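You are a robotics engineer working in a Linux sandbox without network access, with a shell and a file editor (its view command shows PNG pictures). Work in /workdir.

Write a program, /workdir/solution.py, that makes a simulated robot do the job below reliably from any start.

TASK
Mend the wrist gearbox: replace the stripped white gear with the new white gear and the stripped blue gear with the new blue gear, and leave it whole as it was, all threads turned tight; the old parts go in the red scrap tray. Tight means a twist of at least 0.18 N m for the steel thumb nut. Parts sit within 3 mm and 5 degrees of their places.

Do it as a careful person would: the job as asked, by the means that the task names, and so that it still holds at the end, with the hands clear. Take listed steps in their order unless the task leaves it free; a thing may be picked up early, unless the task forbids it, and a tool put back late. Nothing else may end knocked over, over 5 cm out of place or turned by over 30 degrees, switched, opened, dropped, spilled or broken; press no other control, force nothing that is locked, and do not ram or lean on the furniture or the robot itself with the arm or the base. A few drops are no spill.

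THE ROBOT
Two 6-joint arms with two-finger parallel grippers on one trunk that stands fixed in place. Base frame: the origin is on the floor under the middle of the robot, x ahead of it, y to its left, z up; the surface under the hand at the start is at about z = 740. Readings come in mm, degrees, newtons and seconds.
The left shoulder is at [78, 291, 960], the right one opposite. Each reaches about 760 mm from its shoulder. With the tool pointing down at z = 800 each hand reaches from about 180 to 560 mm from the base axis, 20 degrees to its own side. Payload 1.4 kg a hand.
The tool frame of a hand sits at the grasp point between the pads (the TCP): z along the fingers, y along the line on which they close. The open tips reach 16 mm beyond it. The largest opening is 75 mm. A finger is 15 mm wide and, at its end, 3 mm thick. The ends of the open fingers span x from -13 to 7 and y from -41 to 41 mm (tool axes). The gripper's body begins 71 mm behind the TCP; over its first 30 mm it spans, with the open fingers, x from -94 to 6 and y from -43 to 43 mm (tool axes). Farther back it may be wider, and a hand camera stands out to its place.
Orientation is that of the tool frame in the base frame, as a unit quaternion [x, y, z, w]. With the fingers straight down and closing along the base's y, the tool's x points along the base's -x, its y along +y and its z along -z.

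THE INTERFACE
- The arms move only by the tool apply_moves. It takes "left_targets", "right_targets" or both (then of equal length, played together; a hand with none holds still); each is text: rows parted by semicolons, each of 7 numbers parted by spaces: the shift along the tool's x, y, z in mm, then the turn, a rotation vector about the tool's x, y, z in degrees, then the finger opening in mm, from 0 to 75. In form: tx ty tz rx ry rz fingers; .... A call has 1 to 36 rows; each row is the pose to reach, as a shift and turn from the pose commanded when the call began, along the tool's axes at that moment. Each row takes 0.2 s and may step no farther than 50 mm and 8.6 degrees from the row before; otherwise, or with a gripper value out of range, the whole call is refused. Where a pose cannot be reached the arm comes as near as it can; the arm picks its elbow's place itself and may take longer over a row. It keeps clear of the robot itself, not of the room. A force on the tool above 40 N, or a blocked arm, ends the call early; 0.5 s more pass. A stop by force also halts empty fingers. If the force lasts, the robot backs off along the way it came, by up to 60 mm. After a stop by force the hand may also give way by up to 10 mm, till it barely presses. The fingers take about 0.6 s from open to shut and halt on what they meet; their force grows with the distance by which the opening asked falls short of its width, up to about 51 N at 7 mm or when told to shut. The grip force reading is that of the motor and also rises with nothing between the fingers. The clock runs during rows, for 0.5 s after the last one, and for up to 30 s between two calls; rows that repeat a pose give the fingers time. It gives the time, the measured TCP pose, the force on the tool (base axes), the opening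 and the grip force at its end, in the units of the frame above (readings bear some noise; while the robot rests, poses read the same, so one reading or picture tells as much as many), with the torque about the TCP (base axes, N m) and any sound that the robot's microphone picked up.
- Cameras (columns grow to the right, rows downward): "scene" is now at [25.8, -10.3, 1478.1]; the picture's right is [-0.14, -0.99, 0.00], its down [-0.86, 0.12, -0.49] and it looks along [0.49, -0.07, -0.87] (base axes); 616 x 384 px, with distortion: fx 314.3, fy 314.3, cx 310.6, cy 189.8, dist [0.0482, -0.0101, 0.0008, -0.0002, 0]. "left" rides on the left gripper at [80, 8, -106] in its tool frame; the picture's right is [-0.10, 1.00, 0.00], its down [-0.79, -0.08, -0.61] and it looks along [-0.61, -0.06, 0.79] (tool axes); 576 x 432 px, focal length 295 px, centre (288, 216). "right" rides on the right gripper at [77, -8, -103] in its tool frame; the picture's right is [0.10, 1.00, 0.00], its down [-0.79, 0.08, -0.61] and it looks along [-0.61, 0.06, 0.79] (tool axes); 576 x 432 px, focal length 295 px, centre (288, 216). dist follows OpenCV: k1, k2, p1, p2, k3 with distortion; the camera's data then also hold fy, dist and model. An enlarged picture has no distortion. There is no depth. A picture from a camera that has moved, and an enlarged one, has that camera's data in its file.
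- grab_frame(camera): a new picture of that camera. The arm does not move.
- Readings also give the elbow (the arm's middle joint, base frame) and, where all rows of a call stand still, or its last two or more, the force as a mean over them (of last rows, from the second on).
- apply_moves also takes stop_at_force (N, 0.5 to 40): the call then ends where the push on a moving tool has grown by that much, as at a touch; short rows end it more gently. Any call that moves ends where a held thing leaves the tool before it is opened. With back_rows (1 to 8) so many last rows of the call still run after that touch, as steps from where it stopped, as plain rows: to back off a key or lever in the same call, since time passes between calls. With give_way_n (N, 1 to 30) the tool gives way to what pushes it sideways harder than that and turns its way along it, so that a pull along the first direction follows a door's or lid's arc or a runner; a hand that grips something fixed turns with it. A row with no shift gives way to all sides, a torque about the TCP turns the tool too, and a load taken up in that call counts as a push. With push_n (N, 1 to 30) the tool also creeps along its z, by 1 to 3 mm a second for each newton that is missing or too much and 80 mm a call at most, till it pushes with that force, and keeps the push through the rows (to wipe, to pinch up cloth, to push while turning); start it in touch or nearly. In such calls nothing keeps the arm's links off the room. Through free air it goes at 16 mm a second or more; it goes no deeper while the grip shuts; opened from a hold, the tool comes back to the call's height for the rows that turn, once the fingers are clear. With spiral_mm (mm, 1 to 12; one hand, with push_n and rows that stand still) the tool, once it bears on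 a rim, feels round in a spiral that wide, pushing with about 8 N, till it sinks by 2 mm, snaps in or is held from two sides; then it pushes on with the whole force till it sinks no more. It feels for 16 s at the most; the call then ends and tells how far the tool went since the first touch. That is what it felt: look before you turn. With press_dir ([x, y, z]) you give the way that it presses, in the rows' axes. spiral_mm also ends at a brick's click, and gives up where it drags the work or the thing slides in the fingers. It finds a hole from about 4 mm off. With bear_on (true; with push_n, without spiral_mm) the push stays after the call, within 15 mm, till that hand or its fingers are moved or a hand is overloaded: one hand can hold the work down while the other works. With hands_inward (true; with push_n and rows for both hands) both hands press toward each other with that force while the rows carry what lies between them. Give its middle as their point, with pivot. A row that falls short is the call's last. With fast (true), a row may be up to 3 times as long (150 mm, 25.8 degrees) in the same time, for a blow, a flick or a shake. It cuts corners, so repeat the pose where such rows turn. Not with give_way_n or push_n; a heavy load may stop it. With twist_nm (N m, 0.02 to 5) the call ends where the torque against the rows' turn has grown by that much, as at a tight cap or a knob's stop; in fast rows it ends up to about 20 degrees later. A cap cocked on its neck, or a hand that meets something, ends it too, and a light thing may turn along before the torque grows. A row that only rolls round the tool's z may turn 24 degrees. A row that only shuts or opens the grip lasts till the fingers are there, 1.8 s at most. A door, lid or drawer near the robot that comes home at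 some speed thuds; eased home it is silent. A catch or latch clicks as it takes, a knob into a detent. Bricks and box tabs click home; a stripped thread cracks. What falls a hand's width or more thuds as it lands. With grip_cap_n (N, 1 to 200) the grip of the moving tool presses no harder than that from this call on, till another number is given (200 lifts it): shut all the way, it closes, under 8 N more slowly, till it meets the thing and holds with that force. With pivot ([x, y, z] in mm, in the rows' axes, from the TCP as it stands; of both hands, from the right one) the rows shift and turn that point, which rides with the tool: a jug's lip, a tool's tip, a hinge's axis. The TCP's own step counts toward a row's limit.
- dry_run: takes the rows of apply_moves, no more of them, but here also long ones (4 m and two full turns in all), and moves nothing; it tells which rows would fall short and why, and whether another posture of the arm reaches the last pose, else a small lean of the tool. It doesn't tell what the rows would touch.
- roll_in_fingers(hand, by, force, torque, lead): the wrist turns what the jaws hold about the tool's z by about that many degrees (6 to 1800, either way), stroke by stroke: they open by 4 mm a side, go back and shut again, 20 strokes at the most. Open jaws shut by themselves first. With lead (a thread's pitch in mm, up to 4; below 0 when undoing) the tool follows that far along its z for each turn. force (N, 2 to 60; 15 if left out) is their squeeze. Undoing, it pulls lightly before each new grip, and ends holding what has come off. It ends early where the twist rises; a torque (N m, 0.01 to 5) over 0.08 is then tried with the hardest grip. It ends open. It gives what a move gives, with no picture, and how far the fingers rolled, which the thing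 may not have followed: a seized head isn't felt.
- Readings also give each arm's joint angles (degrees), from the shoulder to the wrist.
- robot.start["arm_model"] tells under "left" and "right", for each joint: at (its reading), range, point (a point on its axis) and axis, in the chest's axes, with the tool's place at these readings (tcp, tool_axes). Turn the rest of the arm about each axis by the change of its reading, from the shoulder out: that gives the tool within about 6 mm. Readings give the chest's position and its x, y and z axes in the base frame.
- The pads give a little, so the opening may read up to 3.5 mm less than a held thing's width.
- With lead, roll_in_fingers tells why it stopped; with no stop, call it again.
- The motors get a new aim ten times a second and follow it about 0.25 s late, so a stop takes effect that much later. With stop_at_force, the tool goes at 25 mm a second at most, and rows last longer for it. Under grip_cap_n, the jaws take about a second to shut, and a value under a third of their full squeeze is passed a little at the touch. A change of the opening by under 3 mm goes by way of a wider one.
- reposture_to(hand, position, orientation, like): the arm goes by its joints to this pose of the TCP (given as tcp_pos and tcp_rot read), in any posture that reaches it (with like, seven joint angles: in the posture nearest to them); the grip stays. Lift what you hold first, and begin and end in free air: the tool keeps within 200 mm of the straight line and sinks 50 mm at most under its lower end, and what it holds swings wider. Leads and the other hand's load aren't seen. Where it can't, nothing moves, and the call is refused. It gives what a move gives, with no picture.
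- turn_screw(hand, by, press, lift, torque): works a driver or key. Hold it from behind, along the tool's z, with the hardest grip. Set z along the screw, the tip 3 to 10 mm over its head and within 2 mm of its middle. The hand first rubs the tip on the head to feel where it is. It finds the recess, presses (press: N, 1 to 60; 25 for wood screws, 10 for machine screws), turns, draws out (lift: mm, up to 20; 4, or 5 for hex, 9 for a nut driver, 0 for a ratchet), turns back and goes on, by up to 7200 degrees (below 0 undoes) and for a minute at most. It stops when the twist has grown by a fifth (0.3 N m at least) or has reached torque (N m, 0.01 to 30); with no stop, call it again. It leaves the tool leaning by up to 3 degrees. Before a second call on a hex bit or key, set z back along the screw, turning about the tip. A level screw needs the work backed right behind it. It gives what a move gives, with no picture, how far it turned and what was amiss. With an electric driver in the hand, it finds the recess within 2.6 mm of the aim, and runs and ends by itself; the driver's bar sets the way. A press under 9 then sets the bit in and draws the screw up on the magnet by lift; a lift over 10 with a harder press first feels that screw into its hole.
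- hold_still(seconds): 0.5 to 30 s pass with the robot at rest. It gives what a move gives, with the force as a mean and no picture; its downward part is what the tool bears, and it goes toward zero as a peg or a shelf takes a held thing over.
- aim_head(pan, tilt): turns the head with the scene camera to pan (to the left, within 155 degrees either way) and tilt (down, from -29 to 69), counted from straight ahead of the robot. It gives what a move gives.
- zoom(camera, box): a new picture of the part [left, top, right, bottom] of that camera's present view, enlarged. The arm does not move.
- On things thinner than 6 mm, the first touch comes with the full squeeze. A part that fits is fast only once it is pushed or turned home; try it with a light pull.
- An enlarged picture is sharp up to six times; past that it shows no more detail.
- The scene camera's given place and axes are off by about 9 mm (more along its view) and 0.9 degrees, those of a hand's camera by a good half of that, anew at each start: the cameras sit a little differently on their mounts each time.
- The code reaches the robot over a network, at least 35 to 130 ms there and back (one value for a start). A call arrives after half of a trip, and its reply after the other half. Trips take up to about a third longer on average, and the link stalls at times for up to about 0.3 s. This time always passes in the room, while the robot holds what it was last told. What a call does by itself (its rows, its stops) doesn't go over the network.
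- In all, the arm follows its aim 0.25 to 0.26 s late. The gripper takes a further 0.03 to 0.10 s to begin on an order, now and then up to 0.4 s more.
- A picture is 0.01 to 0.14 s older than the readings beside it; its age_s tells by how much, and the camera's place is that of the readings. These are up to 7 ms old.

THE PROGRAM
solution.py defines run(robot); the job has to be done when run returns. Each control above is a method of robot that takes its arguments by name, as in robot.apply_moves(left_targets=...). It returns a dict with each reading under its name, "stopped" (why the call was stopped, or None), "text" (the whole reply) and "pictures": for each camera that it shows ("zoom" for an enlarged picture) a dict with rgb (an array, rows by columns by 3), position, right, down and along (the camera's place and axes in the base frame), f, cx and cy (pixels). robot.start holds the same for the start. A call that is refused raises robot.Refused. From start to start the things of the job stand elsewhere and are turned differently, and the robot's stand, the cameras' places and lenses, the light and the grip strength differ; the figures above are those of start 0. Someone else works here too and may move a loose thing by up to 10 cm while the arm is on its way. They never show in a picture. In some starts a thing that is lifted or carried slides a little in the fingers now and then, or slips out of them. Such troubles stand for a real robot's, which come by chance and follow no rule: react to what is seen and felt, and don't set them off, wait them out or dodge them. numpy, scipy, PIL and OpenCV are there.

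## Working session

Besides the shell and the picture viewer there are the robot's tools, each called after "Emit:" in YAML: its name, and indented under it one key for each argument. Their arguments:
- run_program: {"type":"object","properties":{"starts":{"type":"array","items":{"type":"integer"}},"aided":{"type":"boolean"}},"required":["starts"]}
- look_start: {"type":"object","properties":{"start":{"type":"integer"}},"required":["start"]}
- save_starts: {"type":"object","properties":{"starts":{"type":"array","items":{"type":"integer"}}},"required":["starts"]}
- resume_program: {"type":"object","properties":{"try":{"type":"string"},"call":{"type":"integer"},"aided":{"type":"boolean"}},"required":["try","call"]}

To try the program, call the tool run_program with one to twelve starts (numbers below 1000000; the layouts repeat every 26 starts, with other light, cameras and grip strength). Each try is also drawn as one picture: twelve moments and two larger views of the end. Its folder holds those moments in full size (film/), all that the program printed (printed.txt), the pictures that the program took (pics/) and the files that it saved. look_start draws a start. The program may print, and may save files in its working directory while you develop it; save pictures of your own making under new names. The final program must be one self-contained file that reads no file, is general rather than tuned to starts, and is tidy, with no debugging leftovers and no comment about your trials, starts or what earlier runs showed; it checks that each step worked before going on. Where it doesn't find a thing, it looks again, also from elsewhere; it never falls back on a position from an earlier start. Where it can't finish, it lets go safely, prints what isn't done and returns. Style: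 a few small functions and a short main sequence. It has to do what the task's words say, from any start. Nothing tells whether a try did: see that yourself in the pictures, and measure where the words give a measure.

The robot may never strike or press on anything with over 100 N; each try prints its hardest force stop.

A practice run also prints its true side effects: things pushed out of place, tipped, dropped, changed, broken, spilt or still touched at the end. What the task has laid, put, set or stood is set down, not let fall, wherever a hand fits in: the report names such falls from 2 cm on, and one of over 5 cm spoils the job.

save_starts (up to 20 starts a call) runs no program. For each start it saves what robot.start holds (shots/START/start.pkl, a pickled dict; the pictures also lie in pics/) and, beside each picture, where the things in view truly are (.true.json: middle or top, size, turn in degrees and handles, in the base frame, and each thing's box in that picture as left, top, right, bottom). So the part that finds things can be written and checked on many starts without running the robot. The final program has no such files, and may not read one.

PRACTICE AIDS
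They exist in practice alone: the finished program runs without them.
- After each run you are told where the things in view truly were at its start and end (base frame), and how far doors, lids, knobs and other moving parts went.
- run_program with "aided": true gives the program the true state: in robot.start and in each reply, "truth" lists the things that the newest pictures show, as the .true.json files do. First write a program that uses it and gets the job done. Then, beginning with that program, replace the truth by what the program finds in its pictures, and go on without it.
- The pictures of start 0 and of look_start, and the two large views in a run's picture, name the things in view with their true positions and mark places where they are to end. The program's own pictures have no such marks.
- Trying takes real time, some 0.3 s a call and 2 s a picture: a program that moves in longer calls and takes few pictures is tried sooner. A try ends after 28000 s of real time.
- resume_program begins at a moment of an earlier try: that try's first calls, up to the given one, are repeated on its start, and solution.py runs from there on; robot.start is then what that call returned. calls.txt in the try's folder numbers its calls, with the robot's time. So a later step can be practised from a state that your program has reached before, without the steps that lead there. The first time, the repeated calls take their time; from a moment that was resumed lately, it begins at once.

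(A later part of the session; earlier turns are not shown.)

```bash
cd /workdir && sed -n 800,1180p dev/mend.py
```

```text
    def __init__(self, robot):
        self.robot, self.head = robot, Camera(robot, 'scene')
        self.hands = [Hand(robot, 'left', 1), Hand(robot, 'right', -1)]
        self.box, self.tray, self.bar = casing(), scrap_tray(), bearing_bar()
        self.nuts = [thumb_nut('left thumb nut', 88), thumb_nut('right thumb nut', -88)]
        self.brass = gear('brass gear', (-31.5, 59), 12, 8, 9.5)
        self.old_blue = gear('stripped blue gear', (0, 50), 6.6, 17, 18.5)
        self.old_white = gear('stripped white gear', (31.5, 41), 6.6, 17, 23)
        self.new_blue = gear('new blue gear', (0, 50), 6.6, 17, 18.5, tint=(-0.9, -0.45, 0.1))
        self.new_white = gear('new white gear', (31.5, 41), 6.6, 17, 23, tint=(0.23, 0.27, 0.33))
        self.new_blue.where = self.new_white.where = 'table'
        self.parts = [*self.nuts, self.bar, self.brass, self.old_blue, self.old_white, self.new_white, self.new_blue]
        self.survey = self.room = None

    def known(self, but=None):
        return [thing for thing in (self.box, self.tray, *self.parts) if thing.pose is not None and thing is not but]

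    def outline(self, thing, place, eye):
        """What an eye sees of a thing at place, in the thing's frame. The gearbox includes its parts."""
        shapes = [(thing, place)]
        if thing is self.box:
            shapes += [(part, place @ (part.seat if part.pose is None else inv(thing.pose) @ part.pose))
                       for part in self.parts if part.where == 'gearbox']
        rows = [moved(T, shape.outline(apply(inv(T), eye))) for shape, T in shapes]
        rows = np.vstack([edges if shape is thing or not shape.round else
                          edges[norm(edges[:, :2] - T[:2, 3], axis=1) < 20] for (shape, T), edges in zip(shapes, rows)])
        for shape, T in {**{other: other.pose for other in self.known()}, **dict(shapes)}.items():
            rows = rows[~shape.hides(rows[:, :3], eye, T)]
        return moved(inv(place), rows)

    def see(self, camera, thing, guess, doubt):
        """A thing's pose from a close look near a guess, and how well it fits there."""
        view = camera.zoom(apply(guess, thing.height / 2 * UP), 1.3 * thing.size + 2.5 * doubt[0] + 15)
        outline = self.outline(thing, guess, view.eye)
        if view.trace(moved(guess, outline))[0].sum() < 25:
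            return guess, 0
        return fit([view], outline, guess, doubt)[:2]

    def overlook(self, pan=0):
        """Survey the bench with the head, with the arms out of the way."""
        for hand in self.hands:
            hand.park()
        self.robot.aim_head(pan=pan, tilt=55)
        self.head.wide()
        return Survey([self.head.zoom(np.array([490, y, TABLE]), 400) for y in (-290, 270)])

    def vantages(self):
        """Cameras with a survey of the bench: the head's, then those of the hands."""
        for pan in (0, 15):
            yield self.head, self.overlook(pan)
        for hand in self.hands:
            for point, yaw in (((420, 330), -60), ((330, 150), 10)):
                hand.travel(aim((point[0], point[1] * hand.side, TRAVEL + 40), yaw * hand.side, 10))
                yield hand.camera, Survey([hand.camera.wide()])
            hand.park()

    def shift(self, thing, place):
        """Record a thing's pose, with that of the parts in it."""
        for part in self.parts:
            if thing is {'gearbox': self.box, 'tray': self.tray}.get(part.where):
                part.pose = place @ (part.seat if thing.pose is None else inv(thing.pose) @ part.pose)
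        thing.pose = place

    def spot(self, camera, survey, thing):
        """Look closely at the likely spots in a survey; whether the thing is at one of them."""
        eye = camera.pose()[:3, 3]
        for guess in survey.spots(thing):
            if any(norm(other.pose[:3, 3] - guess[:3, 3]) < 20 for other in self.known(but=thing)):
                continue
            guess = guess if guess[0, 0] > 0 else guess @ spin(180)
            place, score = self.see(camera, thing, guess, [3, 3, 8, 1, 1, 3.6 if thing.round else 1.5])
            if score > 0.48:
                origin = eye + (place[:3, 3] - eye) * (TABLE - eye[2]) / (place[2, 3] - eye[2])
                self.shift(thing, pose(origin, heading(place[:3, 0]) * UP))
                return True
        return False

    def find(self, *missing):
        """Search the bench for things that stand on it."""
        for looks, (camera, survey) in enumerate(self.vantages()):
            missing = [thing for thing in missing if not self.spot(camera, survey, thing)]
            if not missing:
                self.survey = self.overlook() if looks else survey
                held = [hand.part for hand in self.hands]
                self.room = self.survey.room([thing for thing in self.known() if thing not in held])
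                return
        raise Stuck('cannot find the ' + ' or the '.join(thing.name for thing in missing))

    def landings(self, part, T, eye):
        """Where a part seen at T can lie on that line of sight: on the first thing in the way, on the table."""
        points, ray = part.hull(T)[::3], unit(T[:3, 3] - eye)
        far = (TABLE - points[:, 2].min()) / ray[2]
        met = (d for d in np.arange(far - 150, far - 15, 4)
               if any(other.distance(points + d * ray).min() < 1 for other in self.known(but=part)))
        return [nudge(T, d * ray) for d in (*islice(met, 1), far)]

    def fit_lying(self, view, part, T):
        """From a rough pose of a fallen part: how much of the view it explains, its score and its pose."""
        for turn in (7, 3):
            ray, doubt = unit(apply(inv(T), view.eye)), np.diag(np.square(part.doubt(2.0, turn)))
            doubt[:3, :3] += 12 ** 2 * np.outer(ray, ray)
            outline = self.outline(part, T, view.eye)
            if view.trace(moved(T, outline))[0].sum() < 0.25 * len(part.hull(T)):
                return -np.inf, 0, T
            T, score, _ = fit([view], outline, T, doubt)
            if score < 0.3:
                break
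        if tipped(T) > 20:      # what was there before the part fell is not the part
            score -= max(0, refine(self.survey.views, outline, T, T, np.eye(6) * 0.1, 1.5)[1] - 0.25)
        landing = min(self.landings(part, T, view.eye), key=lambda place: norm(gap(place, T)))
        score, T = (score, landing) if norm(gap(landing, T)) < 20 else (score - 0.15, T)
        return (score - 0.4) * len(outline), score, T

    def look_round(self, camera, part, point, reach):
        """The best fit of a part within reach pixels of a point, be it seen from above, its side or below."""
        view = camera.zoom(point, 140)
        unexplained, aspects = deepcopy(view), {}
        unexplained.mask([other.hull(other.pose) for other in self.known(but=part) if other.round])
        for turn in part.attitudes():
            T = pose(point) @ turn
            eye = apply(inv(T), view.eye)
            rows = part.outline(eye)
            aspect = np.digitize(unit(eye)[2], (-0.35, 0.35)), *(T[:3, 2] @ view.camera[:3, :2] > 0)
            aspects.setdefault(aspect, []).append((rows[~part.hides(rows[:, :3], eye, np.eye(4))], T))
        rough = [T for trials in aspects.values()
                 for T in best_matches(unexplained, trials, point, reach, 0.08)[:1 if part.round else 4]]
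        return max((self.fit_lying(view, part, place) for T in rough for place in self.landings(part, T, view.eye)),
                   key=first, default=(-np.inf, 0, None))

    def look_places(self, part, survey):
        """Cameras, points and reaches to look for a lost part: where something is new, and where it was lost.

        The head looks first; then the hands do, also behind the gearbox.
        """
        news = survey.news(self.survey, [other for other in self.parts if other.pose is not None], part.size)
        places = [(point + 20 * unit(self.head.pose()[:3, 3] - point), 45 + part.size / 2) for point in news]
        places.append((np.r_[part.lost_at[:2], TABLE + 15], 90))
        for point, reach in places:
            yield self.head, point, reach
        behind = [(apply(self.box.pose, (60, y, 10)), 90) for y in (-70, 0, 70)]
        for side, (point, reach) in product((1, -1), places + behind):
            hand = max(self.hands, key=lambda hand: side * hand.side * point[1])
            yaw = heading(point - hand.chain.points[0])
            tools = [aim(apply(pose((*point[:2], TRAVEL), yaw * UP), (-2.5 * tilt - 20, 0, 0)), yaw, tilt)
                     for tilt in (5, 15, 25, 35)]
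            for tool in islice(filter(hand.reaches, tools), 1):
                self.use(hand)
                hand.travel(tool, opening=75)
                yield hand.camera, point, reach

    def hunt(self, part):
        """Find a part that has fallen or been moved, however it lies."""
        survey, seat = self.overlook(), self.goal(part, 'gearbox')
        seen, score = self.see(self.head, part, seat, part.doubt(2, 1.5))
        ray = unit(gap(seat, self.head.pose())[:3])
        if score > 0.42 and lean(seen) < 4 and norm(np.cross(gap(seen, seat)[:3], ray)) < 2.5:
            part.pose, part.where = seat, 'gearbox'
            return
        for camera, point, reach in self.look_places(part, survey):
            found = self.look_round(camera, part, point, reach)
            if found[1] > 0.4:
                centre = part.hull(found[2]).mean(0)
                found = max(found, self.look_round(camera, part, centre, 15), key=first)
            if found[1] > 0.53:
                return self.note(part, found[2])
        raise Stuck(f'cannot find the {part.name}')

    def note(self, part, seen):
        """Record where a part is seen: standing on the table, in the tray, or loose."""
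        part.pose, part.where = seen, 'loose'
        if self.tray.pose is not None and (abs(apply(inv(self.tray.pose), seen[:3, 3])) < (45, 65, 40)).all():
            part.where = 'tray'
        elif tipped(seen) < 6 and seen[2, 3] < TABLE + 8:
            part.pose, part.where = pose((*seen[:2, 3], TABLE), heading(seen[:3, 0]) * UP), 'table'

    def orient(self, hand, point):
        """Correct a hand's idea of its pose by a look at the gearbox near a point."""
        views = [hand.camera.wide(), hand.camera.zoom((point + apply(self.box.pose, 60 * UP)) / 2, 85)]
        hand.correct(views, self.outline(self.box, self.box.pose, views[0].eye), self.box.pose)

    def use(self, hand):
        for other in self.hands:
            if other is not hand:
                other.park()

    def awkwardness(self, hand, part, place, tool):
        """The cost of working with the tool so on a part at place; infinite where it has no room."""
        ribs = np.vstack([line(FINGER[i], FINGER[i + 1], 8)[:, :3] for i in (1, 2, 3, 5, 6, 7)])
        points = apply(tool, np.vstack([BODY, *fingers(part.opening, np.vstack([FINGER, ribs]))]))
        others = self.known(but=part)
        clutter = self.survey.read(self.room, points) + 0.3 * (points[:, 2] - TABLE)
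        room = np.min([other.distance(points) for other in others] + [clutter], axis=0)
        room[:len(BODY)] = np.minimum(room[:len(BODY)] - 5, points[:len(BODY), 2] - TABLE)
        if room.min() < 1:
            return np.inf
        eye, top = apply(tool, hand.mount[:3, 3]) + 45 * UP, apply(place, part.top[::4, :3])
        hidden = np.any([other.hides(top, eye, other.pose) for other in others], axis=0).mean()
        facing = wrap(heading(-tool[:3, 0]) - 0.7 * heading(place[:3, 3] - hand.chain.points[0]))
        tight = (20 - room[:len(BODY)].min()).clip(0) + 2 * (10 - room.min()).clip(0)
        return 0.15 * abs(facing) + tight + 40 * hidden

    def stance(self, hand, part, place, grasp):
        """The best pose of the tool for a grasp on a part at place, after its cost."""
        radial, options = heading(place[:3, 3] - hand.chain.points[0]), []
        ahead = radial - heading(-(place @ grasp)[:3, 0])
        for angle in ahead + np.arange(-90, 91, 15) if part.round else (0,):
            tool = place @ spin(angle) @ grasp
            options.append((self.awkwardness(hand, part, place, tool), tool))
        return hand.easiest(options)

    def pick_plans(self, part, goal):
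        """Costs, hands and poses to take a part by its neck, if possible such that it also reaches the goal."""
        plans, part.width = [], part.neck[1]
        for hand, yaw in product(self.hands, (0,) if part.round else (-90, 90)):
            for tilt in (22, 28, 34, 40, 46, 52, 57, 61, 63):
                grasp = part.grasp(yaw, tilt)
                cost = tilt + 6 * hand.parked
                if all(cost < plan[0] for plan in plans):
                    pick, tool = self.stance(hand, part, part.pose, grasp)
                    if tool is not None and goal is not None:
                        cost += min(self.stance(hand, part, goal, grasp)[0] + 4 * max(0, tilt - 30), 80)
                    plans.append((cost + pick, hand, tool))
        return plans

    def righting_plans(self, part):
        """Costs, hands and poses to take a fallen part by its rim, such that the wrist can turn it most upright."""
        holds, part.width = [], part.rim[1]
        for yaw, tilt in product(range(0, 360, 15), range(-180, 180, 6)):
            tool = part.pose @ aim(part.rim[0] * UP, yaw, tilt) @ pose(3 * UP)
            tool = nudge(tool, max(0, TABLE + 1.5 - headroom(tool, part.opening)) * UP)
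            sunk = apply(inv(tool), apply(part.pose, part.rim[0] * UP))[2]
            if tool[2, 2] < -0.5 and abs(tool[2, 1]) < 0.45 and sunk < 17:
                holds.append((abs(tilt - np.clip(tilt, -45, 48)) + 40 * abs(tool[2, 1]) + 0.2 * lean(tool), tool))
        for hand in self.hands:
            cost, tool = hand.easiest([(cost + 0.5 * self.awkwardness(hand, part, part.pose, tool), tool)
                                       for cost, tool in holds])
            yield cost, hand, tool

    def plan_pick(self, part, goal):
        """The hand and the pose to take a part with."""
        tool = None
        if tipped(part.pose) < 35:
            _, hand, tool = min(self.pick_plans(part, goal), key=first)
        if tool is None and part.round and part.where != 'gearbox':
            _, hand, tool = min(self.righting_plans(part), key=first)
            part.where = 'loose'
        if tool is None:
            raise Stuck(f'no hand can take the {part.name}')
        return hand, tool

    def way_out(self, part):
        """The sideways shift after which a part can be lifted past its neighbours."""
        column = np.vstack([apply(part.pose, part.top[::3, :3]) + height * UP for height in (8, 30, 60)])
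        shifts = [apply(spin(angle), (length, 0, 0)) for length in (0, 8, 16, 24) for angle in range(0, 360, 30)]
        return max(shifts, key=lambda shift: min(7, *(other.distance(column + shift).min() for other in
                                                      self.known(but=part))) - 0.05 * norm(shift))

    def free_places(self, part):
        """Places on the bare table for a part, the handiest first."""
        box = self.box.pose
        handy = apply(box, (-110, 0, 0)) * [1, 0.5, 1]
        points = np.array([(x, y, TABLE) for x in range(310, 450, 15) for y in range(-360, 361, 20)])
        for point in points[np.argsort(norm(points - handy, axis=1))]:
            place = nudge(box, point - box[:3, 3])
            rim = apply(place, part.top[::3, :3] * [1, 1, 0])
            if min(self.survey.read(self.room, rim).min(), *(t.distance(rim).min() for t in self.known(but=part))) > 30:
                yield place

    def goal(self, part, where):
        """The pose that a part is to have in the gearbox or in the tray; None for the table."""
        if where == 'gearbox':
            return self.box.pose @ part.seat @ pose(THREAD * (part in self.nuts) * UP)
        if where == 'tray':
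            inside = [other for other in self.parts if other.where == 'tray' and other is not part]
            slots = [self.tray.pose @ pose((0, y, 4)) for y in ((-30, 30, -44, 44) if inside else (-30, 30))]
            return max(slots, key=lambda slot: min([min(56, norm(gap(slot, other.pose)[:2])) for other in inside],
                                                   default=-abs(slot[1, 3])))
        return None


# ------------------------------------------------------------------ handling

def prepare(bench):
    """Find the things, and let each hand learn its errors in front of the gearbox."""
    bench.find(bench.box, bench.tray, bench.new_white, bench.new_blue)
    middle = apply(bench.box.pose, 60 * UP)
    for hand in sorted(bench.hands, key=lambda hand: hand.side * middle[1]):
        bench.use(hand)
        radial, looks = heading(middle - hand.chain.points[0]), 0
        for yaw, back in ((radial / 2, 80), (radial + 35, 50), (radial - 35, 50), (radial, 110), (0, 50), (0, 90)):
            tools = [aim(apply(pose(middle, yaw * UP), (-back, 0, 85)), yaw, tilt) for tilt in (22, 30, 38, 46)]
            try:
                hand.travel(next(filter(hand.reaches, tools), tools[-1]), opening=50)
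                if not looks:
                    hand.find_mount()
                bench.orient(hand, middle)
                looks += 1
            except Mishap as mishap:
                print(mishap)
            if looks == 3:
                break
        else:
            raise Stuck(f'the {hand.name} hand cannot find its bearings')


def take(hand, part):
    """Shut the fingers on a part and check that they have it."""
    hand.grip(0)
    if abs(hand.get('opening') - part.width) > 3:
        hand.grip(part.opening)
        raise Mishap(f'the fingers missed the {part.name}')


def draw_off(bench, hand, part):
    """Lift a part off its pin."""
    top = max(bench.box.pose[2, 3] + part.entry, part.pose[2, 3] + 5)
    for _ in range(4):
        if not hand.rise(top + 8 - part.pose[2, 3], step=5, stop_at_force=20):
            return
    raise Mishap(f'the {part.name} does not come off')


def sight(bench, hand, part):
    """Correct the pose of a part that is outside the gearbox by a look from the hand over it."""
    doubt = [9, 9, 4, *part.doubt(0, 1.5)[3:]] if part.where == 'table' else part.doubt(7, 4)
    seen, score = bench.see(hand.camera, part, part.pose, doubt)
    if score < 0.45:
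        raise Mishap(f'the {part.name} is not where it was')
    if part.round:
        seen = seen @ spin(-twist(inv(part.pose) @ seen)[5])
    part.pose = pose(seen[:3, 3], heading(seen[:3, 0]) * UP) if part.where == 'table' else seen


def pick(bench, part, where):
    """Take a part from where it is, with a hand that suits where it is to go."""
    hand, tool = bench.plan_pick(part, bench.goal(part, where))
    bench.use(hand)
    grasp = inv(part.pose) @ tool
    if part.where == 'gearbox':
        hand.travel(nudge(tool, (TABLE + 135 - tool[2, 3]) * UP), opening=part.opening)
        bench.orient(hand, part.pose[:3, 3])
    else:
        hand.travel(nudge(tool, 45 * UP), opening=part.opening + 10)
    try:
        if part.where != 'gearbox':
            sight(bench, hand, part)
            hand.move(nudge(part.pose @ grasp, 30 * UP), opening=part.opening)
        if hand.feel(part.pose @ grasp) > 5:
            raise Mishap(f'the fingers do not get down to the {part.name}')
        take(hand, part)
    except Mishap:
        part.lose()
        raise
    hand.part, hand.grasp = part, inv(part.pose) @ hand.pose()
    source, part.where = part.where, 'hand' if part.where in ('table', 'gearbox') else 'loose'
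    if source == 'table':
        hand.glide(nudge(hand.command, bench.way_out(part) + 2 * UP), step=8, stop_at_force=20)
    else:
        draw_off(bench, hand, part)
    return hand


def check_grasp(bench, hand):
    """See how the part sits in the fingers, where it may have slid or swung; whether it is made out."""
    part = hand.part
    for swing, doubt in [(0, 2)] + [(swing, 5) for swing in (0, 20, -20, 40, -40, 60, -60)]:
        guess = hand.pose() @ pose(12 * UP, (0, swing, 0)) @ pose(-12 * UP) @ inv(hand.grasp)
        seen, score = bench.see(hand.camera, part, guess, part.doubt(doubt, doubt))
        if score > 0.42:
            swung = lean(inv(part.pose) @ seen) > 6
            hand.grasp, part.pose = inv(seen) @ hand.pose(), seen
            if swung:
                raise Mishap(f'the {part.name} has swung in the fingers')
            return True
    return False


def release(hand, where):
    part, hand.part = hand.part, None
    part.where = where
```

```bash
cd /workdir && sed -n 1180,1545p dev/mend.py
```

```text
    part.where = where
    hand.grip(part.opening)
    hand.rise(45, step=15, rest=1)


def set_down(bench, hand, place):
    """Stand the held part at place, by touch, and check that it stands there."""
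    part = hand.part
    hand.travel(nudge(place @ hand.grasp, 45 * UP))
    check_grasp(bench, hand)
    if hand.feel(place @ hand.grasp, beyond=15) > 18:
        raise Mishap(f'the {part.name} does not come to stand')
    release(hand, 'loose')
    seen, score = bench.see(hand.camera, part, part.pose, part.doubt(3, 1.5 if tipped(place) < 5 else 5))
    if score > 0.45:
        bench.note(part, seen)
    else:
        part.lose()


def resting_holds(hand):
    """The tool's poses over a place for the held part there: upright or, failing that, as little tipped as can be."""
    for tip in range(0, 140, 5):
        T = pose(turn=np.sign(tilt_of(hand.grasp)) * tip * hand.grasp[:3, 1])
        T = nudge(T, -hand.part.hull(T)[:, 2].min() * UP)
        if headroom(T @ hand.grasp, hand.part.width) > (2 if tip else -6):
            yield tip, T @ hand.grasp


def lay_aside(bench, hand):
    """Set the held part down on a free piece of table."""
    holds = list(islice(resting_holds(hand), 5 if hand.part.where == 'loose' else 2))
    for rank, place in enumerate(bench.free_places(hand.part)):
        for tip, hold in holds:
            allowance = 20 + rank / 2 + 20 * (hand.part.where == 'loose') - 5 * (tip - holds[0][0])
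            cost, tool = bench.stance(hand, hand.part, place, hold) if allowance > 0 else (np.inf, None)
            if cost < allowance:
                return set_down(bench, hand, tool @ inv(hand.grasp))
    raise Stuck(f'there is no room to put the {hand.part.name} down')


def check_tray(bench, hand, tool):
    """See, from a little way back, that the tray is still there."""
    back = unit(tool[:3, 0] * [1, 1, 0])
    hand.travel(nudge(tool, 50 * back + 75 * UP))
    seen, score = bench.see(hand.camera, bench.tray, bench.tray.pose, [10, 10, 4, 1.5, 1.5, 3])
    if score < 0.5:
        bench.find(bench.tray)
        raise Mishap('the tray was not where it had been')
    bench.shift(bench.tray, pose((*seen[:2, 3], TABLE), heading(seen[:3, 0]) * UP))


def line_up(hand, target):
    """Bring the held part to 3 mm over a target, correcting the arm's lag on the way down."""
    heights = (9, 6, 4, 3, 3, 3, 3)
    for height, lower_next in zip(heights, heights[1:]):
        miss = gap(nudge(target, height * UP), hand.part.pose)
        if height == heights[-1] and norm(miss[:2]) < 0.5 and norm(miss[3:]) < 0.6:
            return
        way = gap(nudge(target, lower_next * UP) @ hand.grasp, hand.pose())
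        hand.glide(nudge(hand.command, way[:3], way[3:]), rest=1)


def ease_up(hand, height):
    """Raise the held part to a height, however hard it has been pressed down."""
    for _ in range(5):
        if hand.part.pose[2, 3] < height:
            hand.rise(height + 1.5 - hand.part.pose[2, 3], step=4, stop_at_force=30)


def slide_on(hand, over, seat):
    """Feel the held part down its pin, turning it where teeth meet; whether it gets onto the pin."""
    part = hand.part
    for force in [8, 11] + [14] * 8:
        hand.rise(seat[2, 3] - 4 - part.pose[2, 3], step=3, stop_at_force=force)
        if part.pose[2, 3] < seat[2, 3] + 1.5:
            break
        if part.pose[2, 3] > over[2, 3] - 4:
            if force == 14:
                return False
        elif part.pose[2, 3] < seat[2, 3] + 10 and part.round:
            ease_up(hand, seat[2, 3] + 10)
            hand.turn(seat[:3, 3], 3.5, stop_at_force=20)
    return norm(gap(part.pose, seat)[:2]) < 5


def find_pin(hand, over, seat):
    """Slide the held part on from over its pin; where it rests on the tip, try a little to each side."""
    back = unit(hand.pose()[:3, 0] * [1, 1, 0])
    over = nudge(over, 0.6 * hand.part.round * back)        # the leaning hand goes forward as it presses
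    for offset in [0 * UP] + [apply(spin(angle), 1.3 * back) for angle in (60, 300, 180, 0, 120, 240)]:
        line_up(hand, nudge(over, offset))
        if slide_on(hand, over, seat):
            return
        ease_up(hand, over[2, 3] + 6)
    raise Mishap(f'the {hand.part.name} does not find its pin')


def install(bench, hand, tool):
    """Put the held part onto its pin in the gearbox, and check that it has gone home."""
    part = hand.part
    seat = tool @ inv(hand.grasp)
    over = nudge(seat, (bench.box.pose[2, 3] + part.entry - seat[2, 3]) * UP)
    aside = np.zeros(3) if part.round else -50 * bench.box.pose[:3, 0]
    hand.travel(nudge(over, aside + 18 * UP) @ hand.grasp)
    if not check_grasp(bench, hand):
        return lay_aside(bench, hand)
    bench.orient(hand, seat[:3, 3])
    if part.round:
        over = over @ spin(wrap(heading(part.pose[:3, 0]) - heading(over[:3, 0])))
    hand.move(nudge(over, 9 * UP) @ hand.grasp, step=15, rest=1)
    find_pin(hand, over, seat)
    release(hand, 'gearbox')
    seen, score = bench.see(hand.camera, part, part.pose, [1.5, 1.5, 3, 0.7, 0.7, 3.6 if part.round else 0.7])
    height = seen[2, 3] - seat[2, 3]
    part.pose = bench.goal(part, 'gearbox')
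    if score < 0.4 or height > 2.5:
        part.lose()
        raise Mishap(f'the {part.name} has not gone home')


def put(bench, hand, where):
    """Put the held part where it is to go or, if this hold does not suit that, down for a new one."""
    part = hand.part
    tool = None
    if where != 'table' and part.where != 'loose':
        tool = bench.stance(hand, part, bench.goal(part, where), hand.grasp)[1]
    if tool is None or lean(tool) > 43:
        lay_aside(bench, hand)
    elif where == 'gearbox':
        install(bench, hand, tool)
    else:
        check_tray(bench, hand, tool)
        place = tool @ inv(hand.grasp)
        set_down(bench, hand, nudge(place, bench.goal(part, where)[:3, 3] - place[:3, 3]))


def bring(bench, part, where):
    """Move a part to the 'table', the 'tray' or the 'gearbox', trying again after mishaps."""
    for _ in range(14):
        try:
            if part.pose is None:
                bench.hunt(part)
            if part.where == where:
                return
            hand = next((hand for hand in bench.hands if hand.part is part), None) or pick(bench, part, where)
            put(bench, hand, where)
        except Mishap as mishap:
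            print(mishap)
    raise Stuck(f'the {part.name} cannot be brought to the {where}')


# ------------------------------------------------------------------ nuts

class Wrench:
    """A hand at a nut on its stud, turning it in strokes about the stud."""
    STEP = 12

    def __init__(self, bench, nut):
        self.bench, self.nut = bench, nut
        _, self.hand, self.tilt, self.yaws = min(self.plans(), key=first)
        if len(self.yaws) < 4:
            raise Stuck(f'no hand can turn the {nut.name}')
        self.sweep = self.STEP * (len(self.yaws) - 1)

    def plans(self):
        """For each hand and tilt: a cost, and the run of headings that it can sweep."""
        for hand in self.bench.hands:
            radial = heading(self.nut.pose[:3, 3] - hand.chain.points[0])
            for tilt in (22, 28, 34):
                usable = [yaw for yaw in radial + self.STEP * np.arange(-5, 6) if hand.reaches(self.tool(yaw, tilt))
                          and self.bench.awkwardness(hand, self.nut, self.nut.pose, self.tool(yaw, tilt)) < np.inf]
                run = max(np.split(usable, np.flatnonzero(np.diff(usable) > 1.5 * self.STEP) + 1), key=len)
                strain = max((hand.strain(self.tool(yaw, tilt)) for yaw in run), default=0)
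                yield tilt + 3 * hand.parked - 4 * len(run) + strain / 2, hand, tilt, run

    def tool(self, yaw, tilt):
        return aim(apply(self.nut.pose, 6.5 * UP), yaw, tilt)

    def hover(self):
        self.bench.use(self.hand)
        self.hand.travel(nudge(self.tool(np.median(self.yaws), self.tilt), 30 * UP), opening=self.nut.opening)
        self.bench.orient(self.hand, self.nut.pose[:3, 3])

    def approach(self, way):
        """Put the open fingers round the nut, ready for a stroke: way is 1 to undo, -1 to do up."""
        start = self.tool(self.yaws[::way][0], self.tilt)
        self.hover()
        self.hand.move(nudge(start, 15 * UP))
        if self.hand.feel(start) > 4:
            raise Mishap(f'the fingers do not get down to the {self.nut.name}')
        take(self.hand, self.nut)
        self.hand.grip(self.nut.opening)
        self.hand.resync()

    def stroke(self, way, fineness=1):
        """The commands of one stroke, with the nut followed along its thread."""
        seat, commands = self.bench.box.pose @ self.nut.seat, []
        yaws = np.linspace(*self.yaws[::way][[0, -1]], fineness * (len(self.yaws) - 1) + 1)
        for yaw in yaws:
            commands.append(self.hand.solve(self.tool(yaw, self.tilt))[0])
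            height = self.nut.pose[2, 3] - seat[2, 3] + way * self.sweep / len(yaws) / 360
            self.nut.pose = nudge(seat, np.clip(height, 0, THREAD) * UP)
        return commands

    def spin(self, way, turns):
        """Quick strokes for about so many turns; the fingers end open at the start of a stroke."""
        for _ in range(int(turns * 360 / self.sweep)):
            commands = self.stroke(way)
            ahead, back = [self.hand.command, *commands[1:], commands[-1]], [*commands[::-2], commands[0]]
            if self.hand.play(ahead + back, [0] * len(ahead) + [self.nut.opening] * len(back), fast=True):
                raise Mishap(f'the hand was stopped at the {self.nut.name}')

    def go_back(self, way):
        self.hand.grip(self.nut.opening)
        self.hand.resync()
        self.hand.move(self.tool(self.yaws[::way][0], self.tilt), step=10)

    def pull_off(self):
        """Try the nut with a light pull; if it comes, the hand keeps it."""
        take(self.hand, self.nut)
        start = self.hand.pose()
        self.hand.rise(9, step=3, stop_at_force=10)
        if gap(self.hand.pose(), start)[2] < 4 or self.hand.get('opening') < self.nut.width - 5:
            return False
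        self.hand.part, self.hand.grasp, self.nut.where = self.nut, inv(self.nut.pose) @ start, 'hand'
        return True

    def wind(self):
        """One slow stroke, which goes on in small steps once the nut bears; the torque at its end."""
        take(self.hand, self.nut)
        commands, torques = self.stroke(-1, fineness=2)[1:], [0, 0]
        if self.hand.play(commands, [0] * len(commands), twist_nm=0.22):
            spare = wrap(heading(-self.hand.pose()[:3, 0]) - self.yaws[0])
            for _ in range(min(8, 3 + int(spare / 4))):
                self.hand.turn(self.nut.pose[:3, 3], -4)
                torques.append(self.hand.get('moment')[2])
                if np.mean(torques[-2:]) > FIRM:
                    break
        return np.mean(torques[-2:])

    def tighten(self):
        """Wind the nut till it is tight; the torque that it bears."""
        for _ in range(10):
            torque = self.wind()
            if torque > TIGHT:
                return torque
            self.go_back(-1)
        raise Mishap(f'the {self.nut.name} turns on without getting tight')

    def leave(self):
        """Let go of the nut, and see whether it is down on the bar."""
        self.hand.grip(self.nut.opening)
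        self.hover()
        seat = self.bench.box.pose @ self.nut.seat
        seen, score = self.bench.see(self.hand.camera, self.nut, seat, [1, 1, 3, 0.7, 0.7, 3.6])
        if score < 0.4:
            raise Mishap(f'the {self.nut.name} is not seen on its stud')
        height = gap(seen, seat)[2]
        self.nut.pose = seat if height < 3 else nudge(seat, height * UP)
        return height < 3


def still_on(bench, nut):
    """After a mishap: find the nut, and tell whether it is still on its stud."""
    before = nut.pose
    nut.lose()
    for _ in range(3):
        try:
            bench.hunt(nut)
            if norm(gap(nut.pose, before)[:2]) < 9 and tipped(nut.pose) < 8:
                nut.pose, nut.where = before, 'gearbox'
            return nut.where == 'gearbox'
        except Mishap as mishap:
            print(mishap)
    raise Stuck(f'cannot find the {nut.name}')


def unscrew(bench, nut):
    """Undo a nut till it comes off."""
    for _ in range(3):
        try:
            wrench = Wrench(bench, nut)
            wrench.approach(1)
            wrench.spin(1, THREAD + 0.6 - gap(nut.pose, bench.box.pose @ nut.seat)[2])
            for _ in range(5):
                if wrench.pull_off():
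                    return
                wrench.go_back(1)
                wrench.spin(1, 0.7)
        except Mishap as mishap:
            print(mishap)
        if not still_on(bench, nut):
            return
    raise Stuck(f'the {nut.name} does not come off')


def screw_on(bench, nut):
    """Put a nut on its stud, run it down and tighten it. One that binds on the way is started afresh."""
    for _ in range(4):
        bring(bench, nut, 'gearbox')
        try:
            wrench = Wrench(bench, nut)
            wrench.approach(-1)
            wrench.spin(-1, gap(nut.pose, bench.box.pose @ nut.seat)[2] - 0.1)
            torque = wrench.tighten()
            if wrench.leave():
                print(f'The {nut.name} is down on the bar and tight: {torque:.2f} N m read.')
                return
            unscrew(bench, nut)
        except Mishap as mishap:
            print(mishap)
            still_on(bench, nut)
    raise Stuck(f'the {nut.name} does not get tight')


# ------------------------------------------------------------------ the job

def steps(bench):
    """The job in the leaflet's order: what each step does, its function and its arguments."""
    yield 'find the things', prepare
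    for nut in bench.nuts:
        yield f'unscrew the {nut.name}', unscrew, nut
        yield f'lay the {nut.name} aside', bring, nut, 'table'
    for part in (bench.bar, bench.brass):
        yield f'take the {part.name} off', bring, part, 'table'
    for part in (bench.old_blue, bench.old_white):
        yield f'scrap the {part.name}', bring, part, 'tray'
    for part in (bench.new_white, bench.new_blue, bench.brass, bench.bar):
        yield f'fit the {part.name}', bring, part, 'gearbox'
    for nut in bench.nuts:
        yield f'screw the {nut.name} on', screw_on, nut


def lower(bench, hand):
    """As a last resort, lower the held part where it is till it touches, and let go."""
    hand.feel(nudge(hand.pose(), (TABLE - hand.part.pose[2, 3]) * UP), beyond=10)
    release(hand, 'loose')


def withdraw(bench):
    """Put down whatever is held and take the hands clear."""
    for hand in sorted(bench.hands, key=lambda hand: hand.parked):
        for put_down in (lay_aside, lay_aside, lower):
            try:
                if hand.part:
                    put_down(bench, hand)
                hand.park()
            except (Mishap, Stuck, bench.robot.Refused) as trouble:
                print(trouble)


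def run(robot):
    bench = Bench(robot)
    to_do = list(steps(bench))
    try:
        while to_do:
            _, step, *arguments = to_do[0]
            step(bench, *arguments)
            to_do.pop(0)
        print('The gearbox is mended.')
    except (Mishap, Stuck, robot.Refused) as trouble:
        print(f'Stopped: {trouble}. Not done: ' + '; '.join(step[0] for step in to_do) + '.')
    withdraw(bench)
```

```bash
cd /workdir && cat dev/harness.py dev/wrapper.py dev/cfg.json; cat dev/exp.py | head -150; cat /tmp/st.py; cat /tmp/n.py; ls; ls runs 2>/dev/null | tail -50
```

```text
"""Development wrapper: logs, overlays, checkpoints."""
import gzip,sys,os,json,pickle,time,traceback
sys.path.insert(0,'/workdir/dev')
import numpy as np, cv2
import mend
from mend import *
np.set_printoptions(precision=1,suppress=True,linewidth=220)
LOG=open('log.txt','a')
class G: start=None; quiet=False; rng=None; drop=None; robot=None; n=0; clock=0; truth=None; bench=None; shots=0; gy=None
def log(*a): print('%4d %5.0f'%(G.n,G.clock),*a,file=LOG,flush=True)
class Proxy:
    def __getattr__(s,name):
        if name.startswith('__'): raise AttributeError(name)
        f=getattr(G.robot,name)
        if name=='start' and G.start: return G.start
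        if name in('start','Refused'): return f
        def call(**k):
            dropped=inject(name,k)
            try: r=f(**k)
            except G.robot.Refused as e:
                log('REFUSED',name,str(e)[:200]);raise
            G.n+=1;G.clock=r.get('clock',G.clock)
            if r.get('truth'): G.truth=r['truth']
            if name in('apply_moves','reposture_to'):
                h=k.get('hand') or ('left' if 'left_targets' in k else 'right')
                rows=k.get(h+'_targets','').split(';')
                extra=[l for l in r['text'].split('\n') if not l.startswith(('left_','right_','left joints','right joints','clock','chest','head pan'))]
                extra=' '.join(extra).replace('Moved.','').replace(': the force on the tool changed by as much as was asked; the commanded pose now lies on the row\'s line, as far along as the tool got','')
                log('  .',h[0],name[:3],len(rows),' '.join('%.0f'%float(v) for v in rows[-1].split()),{a:b for a,b in k.items() if a in('stop_at_force','twist_nm','push_n','fast','grip_cap_n')} or '','=>',np.array(r[h+'_tcp_pos']),'o',r[h+'_opening'],'F',np.array(r[h+'_ft_force']).round(),'Mz',r[h+'_moment'][2],'e%.0f'%r[h+'_joint angles'][3],extra[:260])
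            if dropped:
                G.robot.hold_still(seconds=1);G.n+=2;r=dict(G.robot.apply_moves(**{h+'_targets':'0 0 0 0 0 0 0'}),stopped='injected')
            return r
        return call
def inject(name,k):
    """Practice only: let the held part go somewhere on its way."""
    if name!='apply_moves' or G.drop is None: return
    h=next((h for h in G.bench.hands if h.part and h.name+'_targets' in k),None)
    if h is None or 'push_n' in k: return
    rows=[r.split() for r in k[h.name+'_targets'].split(';')];last=np.zeros(3)
    if float(rows[0][6])>0: return
    for i,r in enumerate(rows):
        p=np.array(r[:3],float);G.drop-=norm(p-last);last=p
        if G.drop<0:
            for q in rows[i:]: q[6]='%.1f'%(h.part.width+10)
            k[h.name+'_targets']=';'.join(' '.join(q) for q in rows[:i+2]);G.drop=None
            G.lost=h.part;log('DROP',h.part.name,'about',apply(h.command@pose(p)@inv(h.grasp),(0,0,0)));return True
def true_of(thing,place):
    if not G.truth: return ''
    name=thing.name.replace('new ','').replace('left ','steel ').replace('right ','steel ')
    ts=[np.array(t['centre']) for t in G.truth if t['name']==name and 'centre' in t]
    if G.gy is None:
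        for t in G.truth:
            if t['name']=='bearing bar': G.gy=round(t['centre'][1]/50)*50
    if not ts or G.bench.box.pose is None or G.gy is None: return ''
    top=max([thing.height]+[r.high for r in thing.rods])
    est=apply(inv(G.bench.box.pose)@place,top/2*UP)+(490,G.gy,740)
    t=min(ts,key=lambda t:norm(t-est))
    return 'est-true %s'%(est-t)
def overlay(view,outline,T,tag):
    im=view.image.clip(0,255).astype(np.uint8)[...,::-1].copy()
    seen,uv,n=view.trace(moved(T,outline))
    for p in uv: cv2.circle(im,(int(round(p[0]*16)),int(round(p[1]*16))),6,(0,255,0),-1,cv2.LINE_AA,4)
    cv2.putText(im,tag,(4,14),0,.45,(0,255,255),1)
    os.makedirs('ov',exist_ok=True);cv2.imwrite('ov/%04d.jpg'%G.n,im)
_vi=View.__init__
def vi(v,p,*a): _vi(v,p,*a);v.raw=p['rgb']
View.__init__=vi
_fit=mend.fit
def fit_(views,outline,guess,doubt):
    if G.quiet: return _fit(views,outline,guess,doubt)
    r=_fit(views,outline,guess,doubt);G.last=(r,twist(inv(guess)@r[0]))
    overlay(views[-1],outline,r[0],'        %.2f'%(r[1]))
    vs=[dict(v.__dict__,image=None) for v in views];pickle.dump((vs,outline,guess,doubt),gzip.open('ov/%04d.pkl.gz'%G.n,'wb',1));return r
mend.fit=fit_
_see=Bench.see
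def see(b,camera,thing,guess,doubt):
    T,s=_see(b,camera,thing,guess,doubt)
    log('see',camera.name,thing.name,'%.2f'%s,T[:3,3],'lean',gap(T,pose(turn=heading(T[:3,0])*UP))[3:5],'d',gap(T,guess),true_of(thing,T));return T,s
Bench.see=see
_cor=Hand.correct
def cor(h,*a):
    before=h.pose()
    try: _cor(h,*a)
    finally: log('orient',h.name,'%.2f'%G.last[0][1],'d',gap(h.pose(),before),'off',gap(h.pose(),h.read_pose()))
Hand.correct=cor
_fm=Hand.find_mount
def fm(h):
    try: _fm(h)
    finally: log('mount',h.name,'%.2f'%G.last[0][1],h.mount[:3,3])
Hand.find_mount=fm
def traced(owner,name):
    f=getattr(owner,name)
    def g(*a,**k):
        log('>',name,*[getattr(x,'name',x) for x in a if isinstance(x,(str,Thing,Hand,int,float))])
        r=f(*a,**k)
        for h in G.bench.hands:
            if h.part and h.part.pose is not None and name in('line_up','slide_on','draw_off','pull_off'):
                log('<',name,h.part.name,'to seat',twist(inv(G.bench.box.pose@h.part.seat)@h.part.pose))
        return r
    setattr(owner,name,g)
for o,ns in((mend,'pick put install line_up slide_on set_down lay_aside draw_off release check_tray'),(Wrench,'approach spin pull_off tighten'),(Bench,'find hunt')):
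    for n in ns.split():
        if hasattr(o,n): traced(o,n)
_lr=Bench.look_round
def lr(b,cam,part,point,reach):
    t0=time.time();G.quiet=True
    try: e,s,T=_lr(b,cam,part,point,reach)
    finally: G.quiet=False
    log('look_round',cam.name,part.name,point[:2],'%.0fs %.2f'%(time.time()-t0,s),*((T[:3,3],'tip %d'%tipped(T),true_of(part,T)) if s else ()))
    if s>.4:
        overlay(G.view,b.outline(part,T,G.view.eye),T,'%.2f'%s);pickle.dump((b,cam.name,part.name,point,dict(G.view.__dict__,image=None)),gzip.open('ov/%04d.hunt.gz'%G.n,'wb',1))
    return e,s,T
Bench.look_round=lr
_zoom=Camera.zoom
def zoom(*a): G.view=_zoom(*a);return G.view
Camera.zoom=zoom
_note=Bench.note
def note(b,part,T):
    _note(b,part,T);log('note',part.name,part.where,'tip %d'%tipped(T),[(t['centre'],t['tilt']) for t in G.truth or () if t['name']==short(part) and 'centre' in t])
Bench.note=note
def short(p): return p.name.replace('new ','').replace('left ','steel ').replace('right ','steel ')
_pp=Bench.plan_pick
def pp(b,part,goal):
    t0=time.time();h,tool=_pp(b,part,goal);log('plan',h.name,'%.0fs tilt %d head %d slope %.2f needed %d width %d'%(time.time()-t0,tilt_of(tool),heading(-tool[:3,0]),tool[2,1],tilt_of(inv(part.pose)@tool),part.width));return h,tool
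Bench.plan_pick=pp
def say(*a): log('PRINT',*a);print(G.n,*a)
mend.print=say
def rebuild(robot,cfg):
    """The bench's state part-way through a try that ran without this wrapper; both hands empty."""
    import glob
    from PIL import Image
    d='/workdir/runs/'+cfg['rebuild'];n=d.split('start')[1];G.n=cfg['call'];G.gy=cfg['gy']
    G.start={**pickle.load(open('/workdir/shots/%s/start.pkl'%n,'rb')),**{k:v for k,v in robot.start.items() if k not in('pictures','arm_model')}}
    log('START',robot.start['text'][:1500].replace('\n',' | '))
    for name in cfg.get('shots',()):
        log('TRUTH',[(t['name'],t['centre'],t['tilt']) for t in robot.grab_frame(camera=name)['truth'] if 'centre' in t]);G.n+=1
    bench=G.bench=Bench(Proxy())
    files=iter(sorted(f for f in glob.glob(d+'/pics/*.json') if not os.path.basename(f).startswith('000')))
    class Old:
        def aim_head(s,**k): pass
        def zoom(s,camera,box=None):
            f=next(files);p=json.load(open(f));p['rgb']=np.array(Image.open(f[:-5]+'.png').convert('RGB'));return {'pictures':{'zoom':p,'scene':p}}
        grab_frame=zoom
    bench.robot=bench.head.robot=Old()
    for h in bench.hands: h.parked=True
    bench.find(bench.box,bench.tray,bench.new_white,bench.new_blue)
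    bench.robot=bench.head.robot=Proxy()
    for h in bench.hands: h.parked=False;h.opening=float(min(75,max(0,h.get('opening'))))
    bench.overlook();truth=[t for t in robot.grab_frame(camera='scene')['truth'] if 'centre' in t];G.n+=1
    for p in bench.parts:
        ts=[t for t in truth if t['name']==short(p)]
        if not ts: log('unseen',p.name);p.lose();continue
        t=min(ts,key=lambda t:(t['centre'][2]<790,abs(t['centre'][1]-G.gy-p.seat[1,3])));truth.remove(t)
        top=max([p.height]+[r.high for r in p.rods]);c=np.array(t['centre'])-(490,G.gy,740)
        if norm(c-apply(p.seat,top/2*UP))<9: p.where,p.pose='gearbox',bench.box.pose@p.seat@pose(round(c[2]-p.seat[2,3]-top/2)*UP*(p in bench.nuts))
        else:
            p.pose=bench.box.pose@pose(c-top/2*UP,(t['yaw']+90)*UP*(not p.round));p.where='tray' if 'stripped' in p.name and c[1]<-200 else 'table'
        if p.name==cfg.get('lost'):
            p.lose()
            if cfg.get('lost_at'): p.lost_at=np.array(cfg['lost_at'],float)
        log('state',p.name,p.where,t['centre'],t['tilt'])
    find,bench.find=bench.find,lambda *a:None
    prepare(bench);del bench.find
    return bench
def run(robot):
    G.robot=robot;cfg=json.load(open('/workdir/dev/cfg.json'));t0=time.time()
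    if cfg.get('resume'):
        bench,i,G.n,G.gy=pickle.load(open('/workdir/'+cfg['resume'],'rb'))
    elif cfg.get('rebuild'): bench,i=rebuild(robot,cfg),cfg['step']
    else: bench,i=Bench(Proxy()),0
    G.bench=bench
    if cfg.get('exp'):
        import exp;getattr(exp,cfg['exp'])(sys.modules[__name__])
    todo=list(steps(bench))
    try:
        for k in range(i,min(len(todo),cfg.get('until',99))):
            name,fn,*a=todo[k]
            keep=bench.survey
            pickle.dump((bench,k,G.n,G.gy),open('ck%02d.pkl'%k,'wb'))
            G.rng=np.random.default_rng([k,int(abs(bench.box.pose[0,3])*100) if k else 0,cfg.get('seed',0)])
            G.drop=G.rng.uniform(*cfg['drop']) if k in cfg.get('steps',()) and G.rng.random()<cfg.get('p',1) else None
            log('==== STEP',k,name,'real %.0f'%(time.time()-t0));fn(bench,*a)
        else: say('done')
    except (Mishap,Stuck,robot.Refused) as e: say('STOPPED in step',k,name,repr(e))
    except Exception: say('CRASH in step',k,traceback.format_exc()[-900:]);return
    if cfg.get('until',99)==99: withdraw(bench)
    log('end real %.0f'%(time.time()-t0))
import sys
sys.path.insert(0, '/workdir/dev')
import harness


def run(robot):
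    harness.run(robot)
{"rebuild":"034_start550","call":298,"gy":-50,"step":11,"until":12,"lost":"brass gear"}
from mend import *
import mend
def capture(H):
    def slide(bench,hand,seat):
        part=hand.part;over=nudge(seat,(bench.box.pose[2,3]+part.entry-seat[2,3])*UP)
        over=over@spin(wrap(heading(part.pose[:3,0])-heading(over[:3,0])))
        for off in [(0,0),(1,0),(0,1),(-1,0),(0,-1),(-1,-1),(-1,1),(1,1),(1,-1),(2,0),(0,2),(-2,0),(0,-2),(0,0),(-3,0),(-2,-2),(-2,2),(0,0)]:
            line_up(hand,nudge(over,(*off,0)))
            a=gap(part.pose,over)[:3]
            t=[t['centre'] for t in hand.robot.grab_frame(camera=hand.name)['truth'] if 'nut' in t['name'] and t['centre'][2]>840]
            hand.rise(seat[2,3]-4-part.pose[2,3],step=3,stop_at_force=8)
            b=gap(part.pose,over)[:3];c=''
            if b[2]>-3:
                hand.rise(seat[2,3]-4-part.pose[2,3],step=3,stop_at_force=13);c=gap(part.pose,over)[:3]
            H.log('CAP',off,'hover',a,t,'end',b,c)
            hand.rise(over[2,3]+12-part.pose[2,3],step=4,stop_at_force=25);hand.resync()
            hand.move(nudge(over,9*UP)@hand.grasp,step=15,rest=1)
        raise Stuck('experiment over')
    mend.slide_on=slide


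def breakaway(H):
    def measure(bench,nut,tag):
        w=Wrench(bench,nut);w.approach(1);take(w.hand,nut);out=[]
        for k in range(24):
            w.hand.turn(nut.pose[:3,3],2)
            t=[t for t in w.hand.robot.grab_frame(camera=w.hand.name)['truth'] if 'nut' in t['name'] and abs(t['centre'][1]-H.G.gy-nut.seat[1,3])<9]
            out.append('%.2f/%s'%(w.hand.get('moment')[2],[v for k,v in t[0].items() if 'yaw' in k or 'turn' in k] if t else ''))
        H.log('BREAK',tag,w.hand.name,' '.join(out))
        w.leave()
    def steps(bench):
        yield 'find',prepare
        for nut in bench.nuts[:1]:
            yield 'measure',measure,nut,'original'
            yield 'off',unscrew,nut
            yield 'aside',bring,nut,'table'
            yield 'on',screw_on,nut
            yield 'measure',measure,nut,'retightened'
    H.steps=steps


def curve(H):
    def measure(bench,nut):
        w=Wrench(bench,nut);w.approach(-1)
        def angle():
            t=[t for t in w.hand.robot.grab_frame(camera=w.hand.name)['truth'] if 'nut' in t['name'] and abs(t['centre'][1]-H.G.gy-nut.seat[1,3])<9]
            return ' '.join('%d'%v for k,v in t[0].items() if 'yaw' in k or 'turn' in k) if t else ''
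        take(w.hand,nut);w.hand.turn(nut.pose[:3,3],-30)
        w.hand.grip(nut.opening);w.hand.turn(nut.pose[:3,3],0.01);take(w.hand,nut)
        w.hand.turn(nut.pose[:3,3],30)
        for limit in (0.33,0.48,0.65):
            out=[];n=0
            for k in range(26):
                w.hand.turn(nut.pose[:3,3],-4);n+=1;m=w.hand.get('moment')[2]
                out.append('%.2f/%s'%(m,angle())+(' SOUND' if 'crack' in w.hand.reply['text'] else ''))
                if m>limit: break
            H.log('CURVE on',limit,w.hand.name,' '.join(out));out=[]
            w.hand.grip(nut.opening);take(w.hand,nut)
            for k in range(min(n,14)):
                w.hand.turn(nut.pose[:3,3],4);out.append('%.2f/%s'%(w.hand.get('moment')[2],angle()))
            H.log('CURVE off',limit,w.hand.name,' '.join(out))
        w.leave()
    def measure(bench,nut):
        w=Wrench(bench,nut);w.approach(-1)
        def angle():
            t=[t for t in w.hand.robot.grab_frame(camera=w.hand.name)['truth'] if 'nut' in t['name'] and abs(t['centre'][1]-H.G.gy-nut.seat[1,3])<9]
            return ' '.join('%d'%v for k,v in t[0].items() if 'yaw' in k or 'turn' in k) if t else ''
        take(w.hand,nut)
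        for limit in (0.33,0.48,0.65):
            out=[];n=0
            for k in range(26):
                w.hand.turn(nut.pose[:3,3],-4);n+=1;m=w.hand.get('moment')[2]
                out.append('%.2f/%s'%(m,angle())+(' SOUND' if 'crack' in w.hand.reply['text'] else ''))
                if m>limit: break
            H.log('CURVE on',limit,w.hand.name,' '.join(out));out=[]
            w.hand.grip(nut.opening);take(w.hand,nut)
            for k in range(n):
                w.hand.turn(nut.pose[:3,3],4);out.append('%.2f/%s'%(w.hand.get('moment')[2],angle()))
            H.log('CURVE off',limit,w.hand.name,' '.join(out))
        w.leave()
    def steps(bench):
        yield 'find',prepare
        for nut in bench.nuts: yield 'measure',measure,nut
    H.steps=steps


def firm(H):
    def measure(bench,nut):
        w=Wrench(bench,nut);w.approach(-1)
        H.say(nut.name,w.hand.name,'%.2f'%w.tighten(),w.leave())
    def steps(bench):
        yield 'find',prepare
        for nut in bench.nuts: yield 'measure',measure,nut
    H.steps=steps
import glob,re,sys
for f in sorted(glob.glob('runs/0[2]*/log.txt')+glob.glob('runs/019*/log.txt')):
    L=open(f).read().split('\n');out=[]
    for i,l in enumerate(L):
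        if '> slide_on' in l:
            j=i+1;s=''
            while j<len(L) and ' . ' in L[j]:
                s+='S' if 'push_n' in L[j] else 't' if "20}" in L[j] else 'u' if "30}" in L[j] else 'x' if 'stopped' in L[j] else 'o';j+=1
            m=re.search(r'< line_up (.*?) to seat \[(.*)\]',L[i-1]);
            out.append('%s:%s'%(m.group(1).replace(' gear','').replace(' thumb','').replace('bearing ','').replace('new ',''),s))
    if out: print(f[5:-8],' | '.join(out))
import glob,re,sys,numpy as np
for f in sorted(glob.glob('runs/%s*/log.txt'%sys.argv[1])):
    L=open(f).read().split('\n');on=False
    for i,l in enumerate(L):
        if '> install' in l:
            j=next(j for j in range(i,len(L)) if ' see ' in L[j] or 'PRINT' in L[j])
            on='nut' in L[j] and ' see ' in L[j]
            if on:
                o=L[j+1];g=lambda s,k:np.array(re.search(k+r' \[(.*?)\]',s).group(1).split(),float)
                e=g(L[j],'est-true')+g(o,' d')[:3] if 'est-true' in L[j] else ''
                print('\n',f[9:-8],l.split()[-1],L[j].split()[0],'sc',L[j].split()[7],o.split()[4],'d',g(L[j],' d')[:3],'lean',g(L[j],'lean'),'e-t',np.round(e,1),end=' ')
        m=re.search(r'< slide_on .*nut to seat \[(.*)\]',l)
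        if m and on: v=m.group(1).split();print('(%s %s%s)'%(v[0],v[1],' IN' if float(v[2])<8 else ''),end='')
print()
dev
pics
runs
shots
solution.py
start0
tab.py
025_start12
025_start13
025_start14
025_start19
026_start19
027_start14
027_start15
027_start20
027_start21
028_start10
028_start11
028_start18
028_start22
028_start23
028_start24
028_start25
028_start8
029_start109
029_start113
029_start117
029_start123
030_start130
030_start158
030_start189
030_start220
030_start250
030_start277
030_start300
030_start333
031_start1
031_start5
032_start0
032_start2
033_start11
033_start3
033_start4
033_start6
034_start523
034_start550
034_start578
034_start606
034_start634
034_start661
034_start691
034_start720
034_start748
034_start776
034_start803
034_start830
036_start550
```

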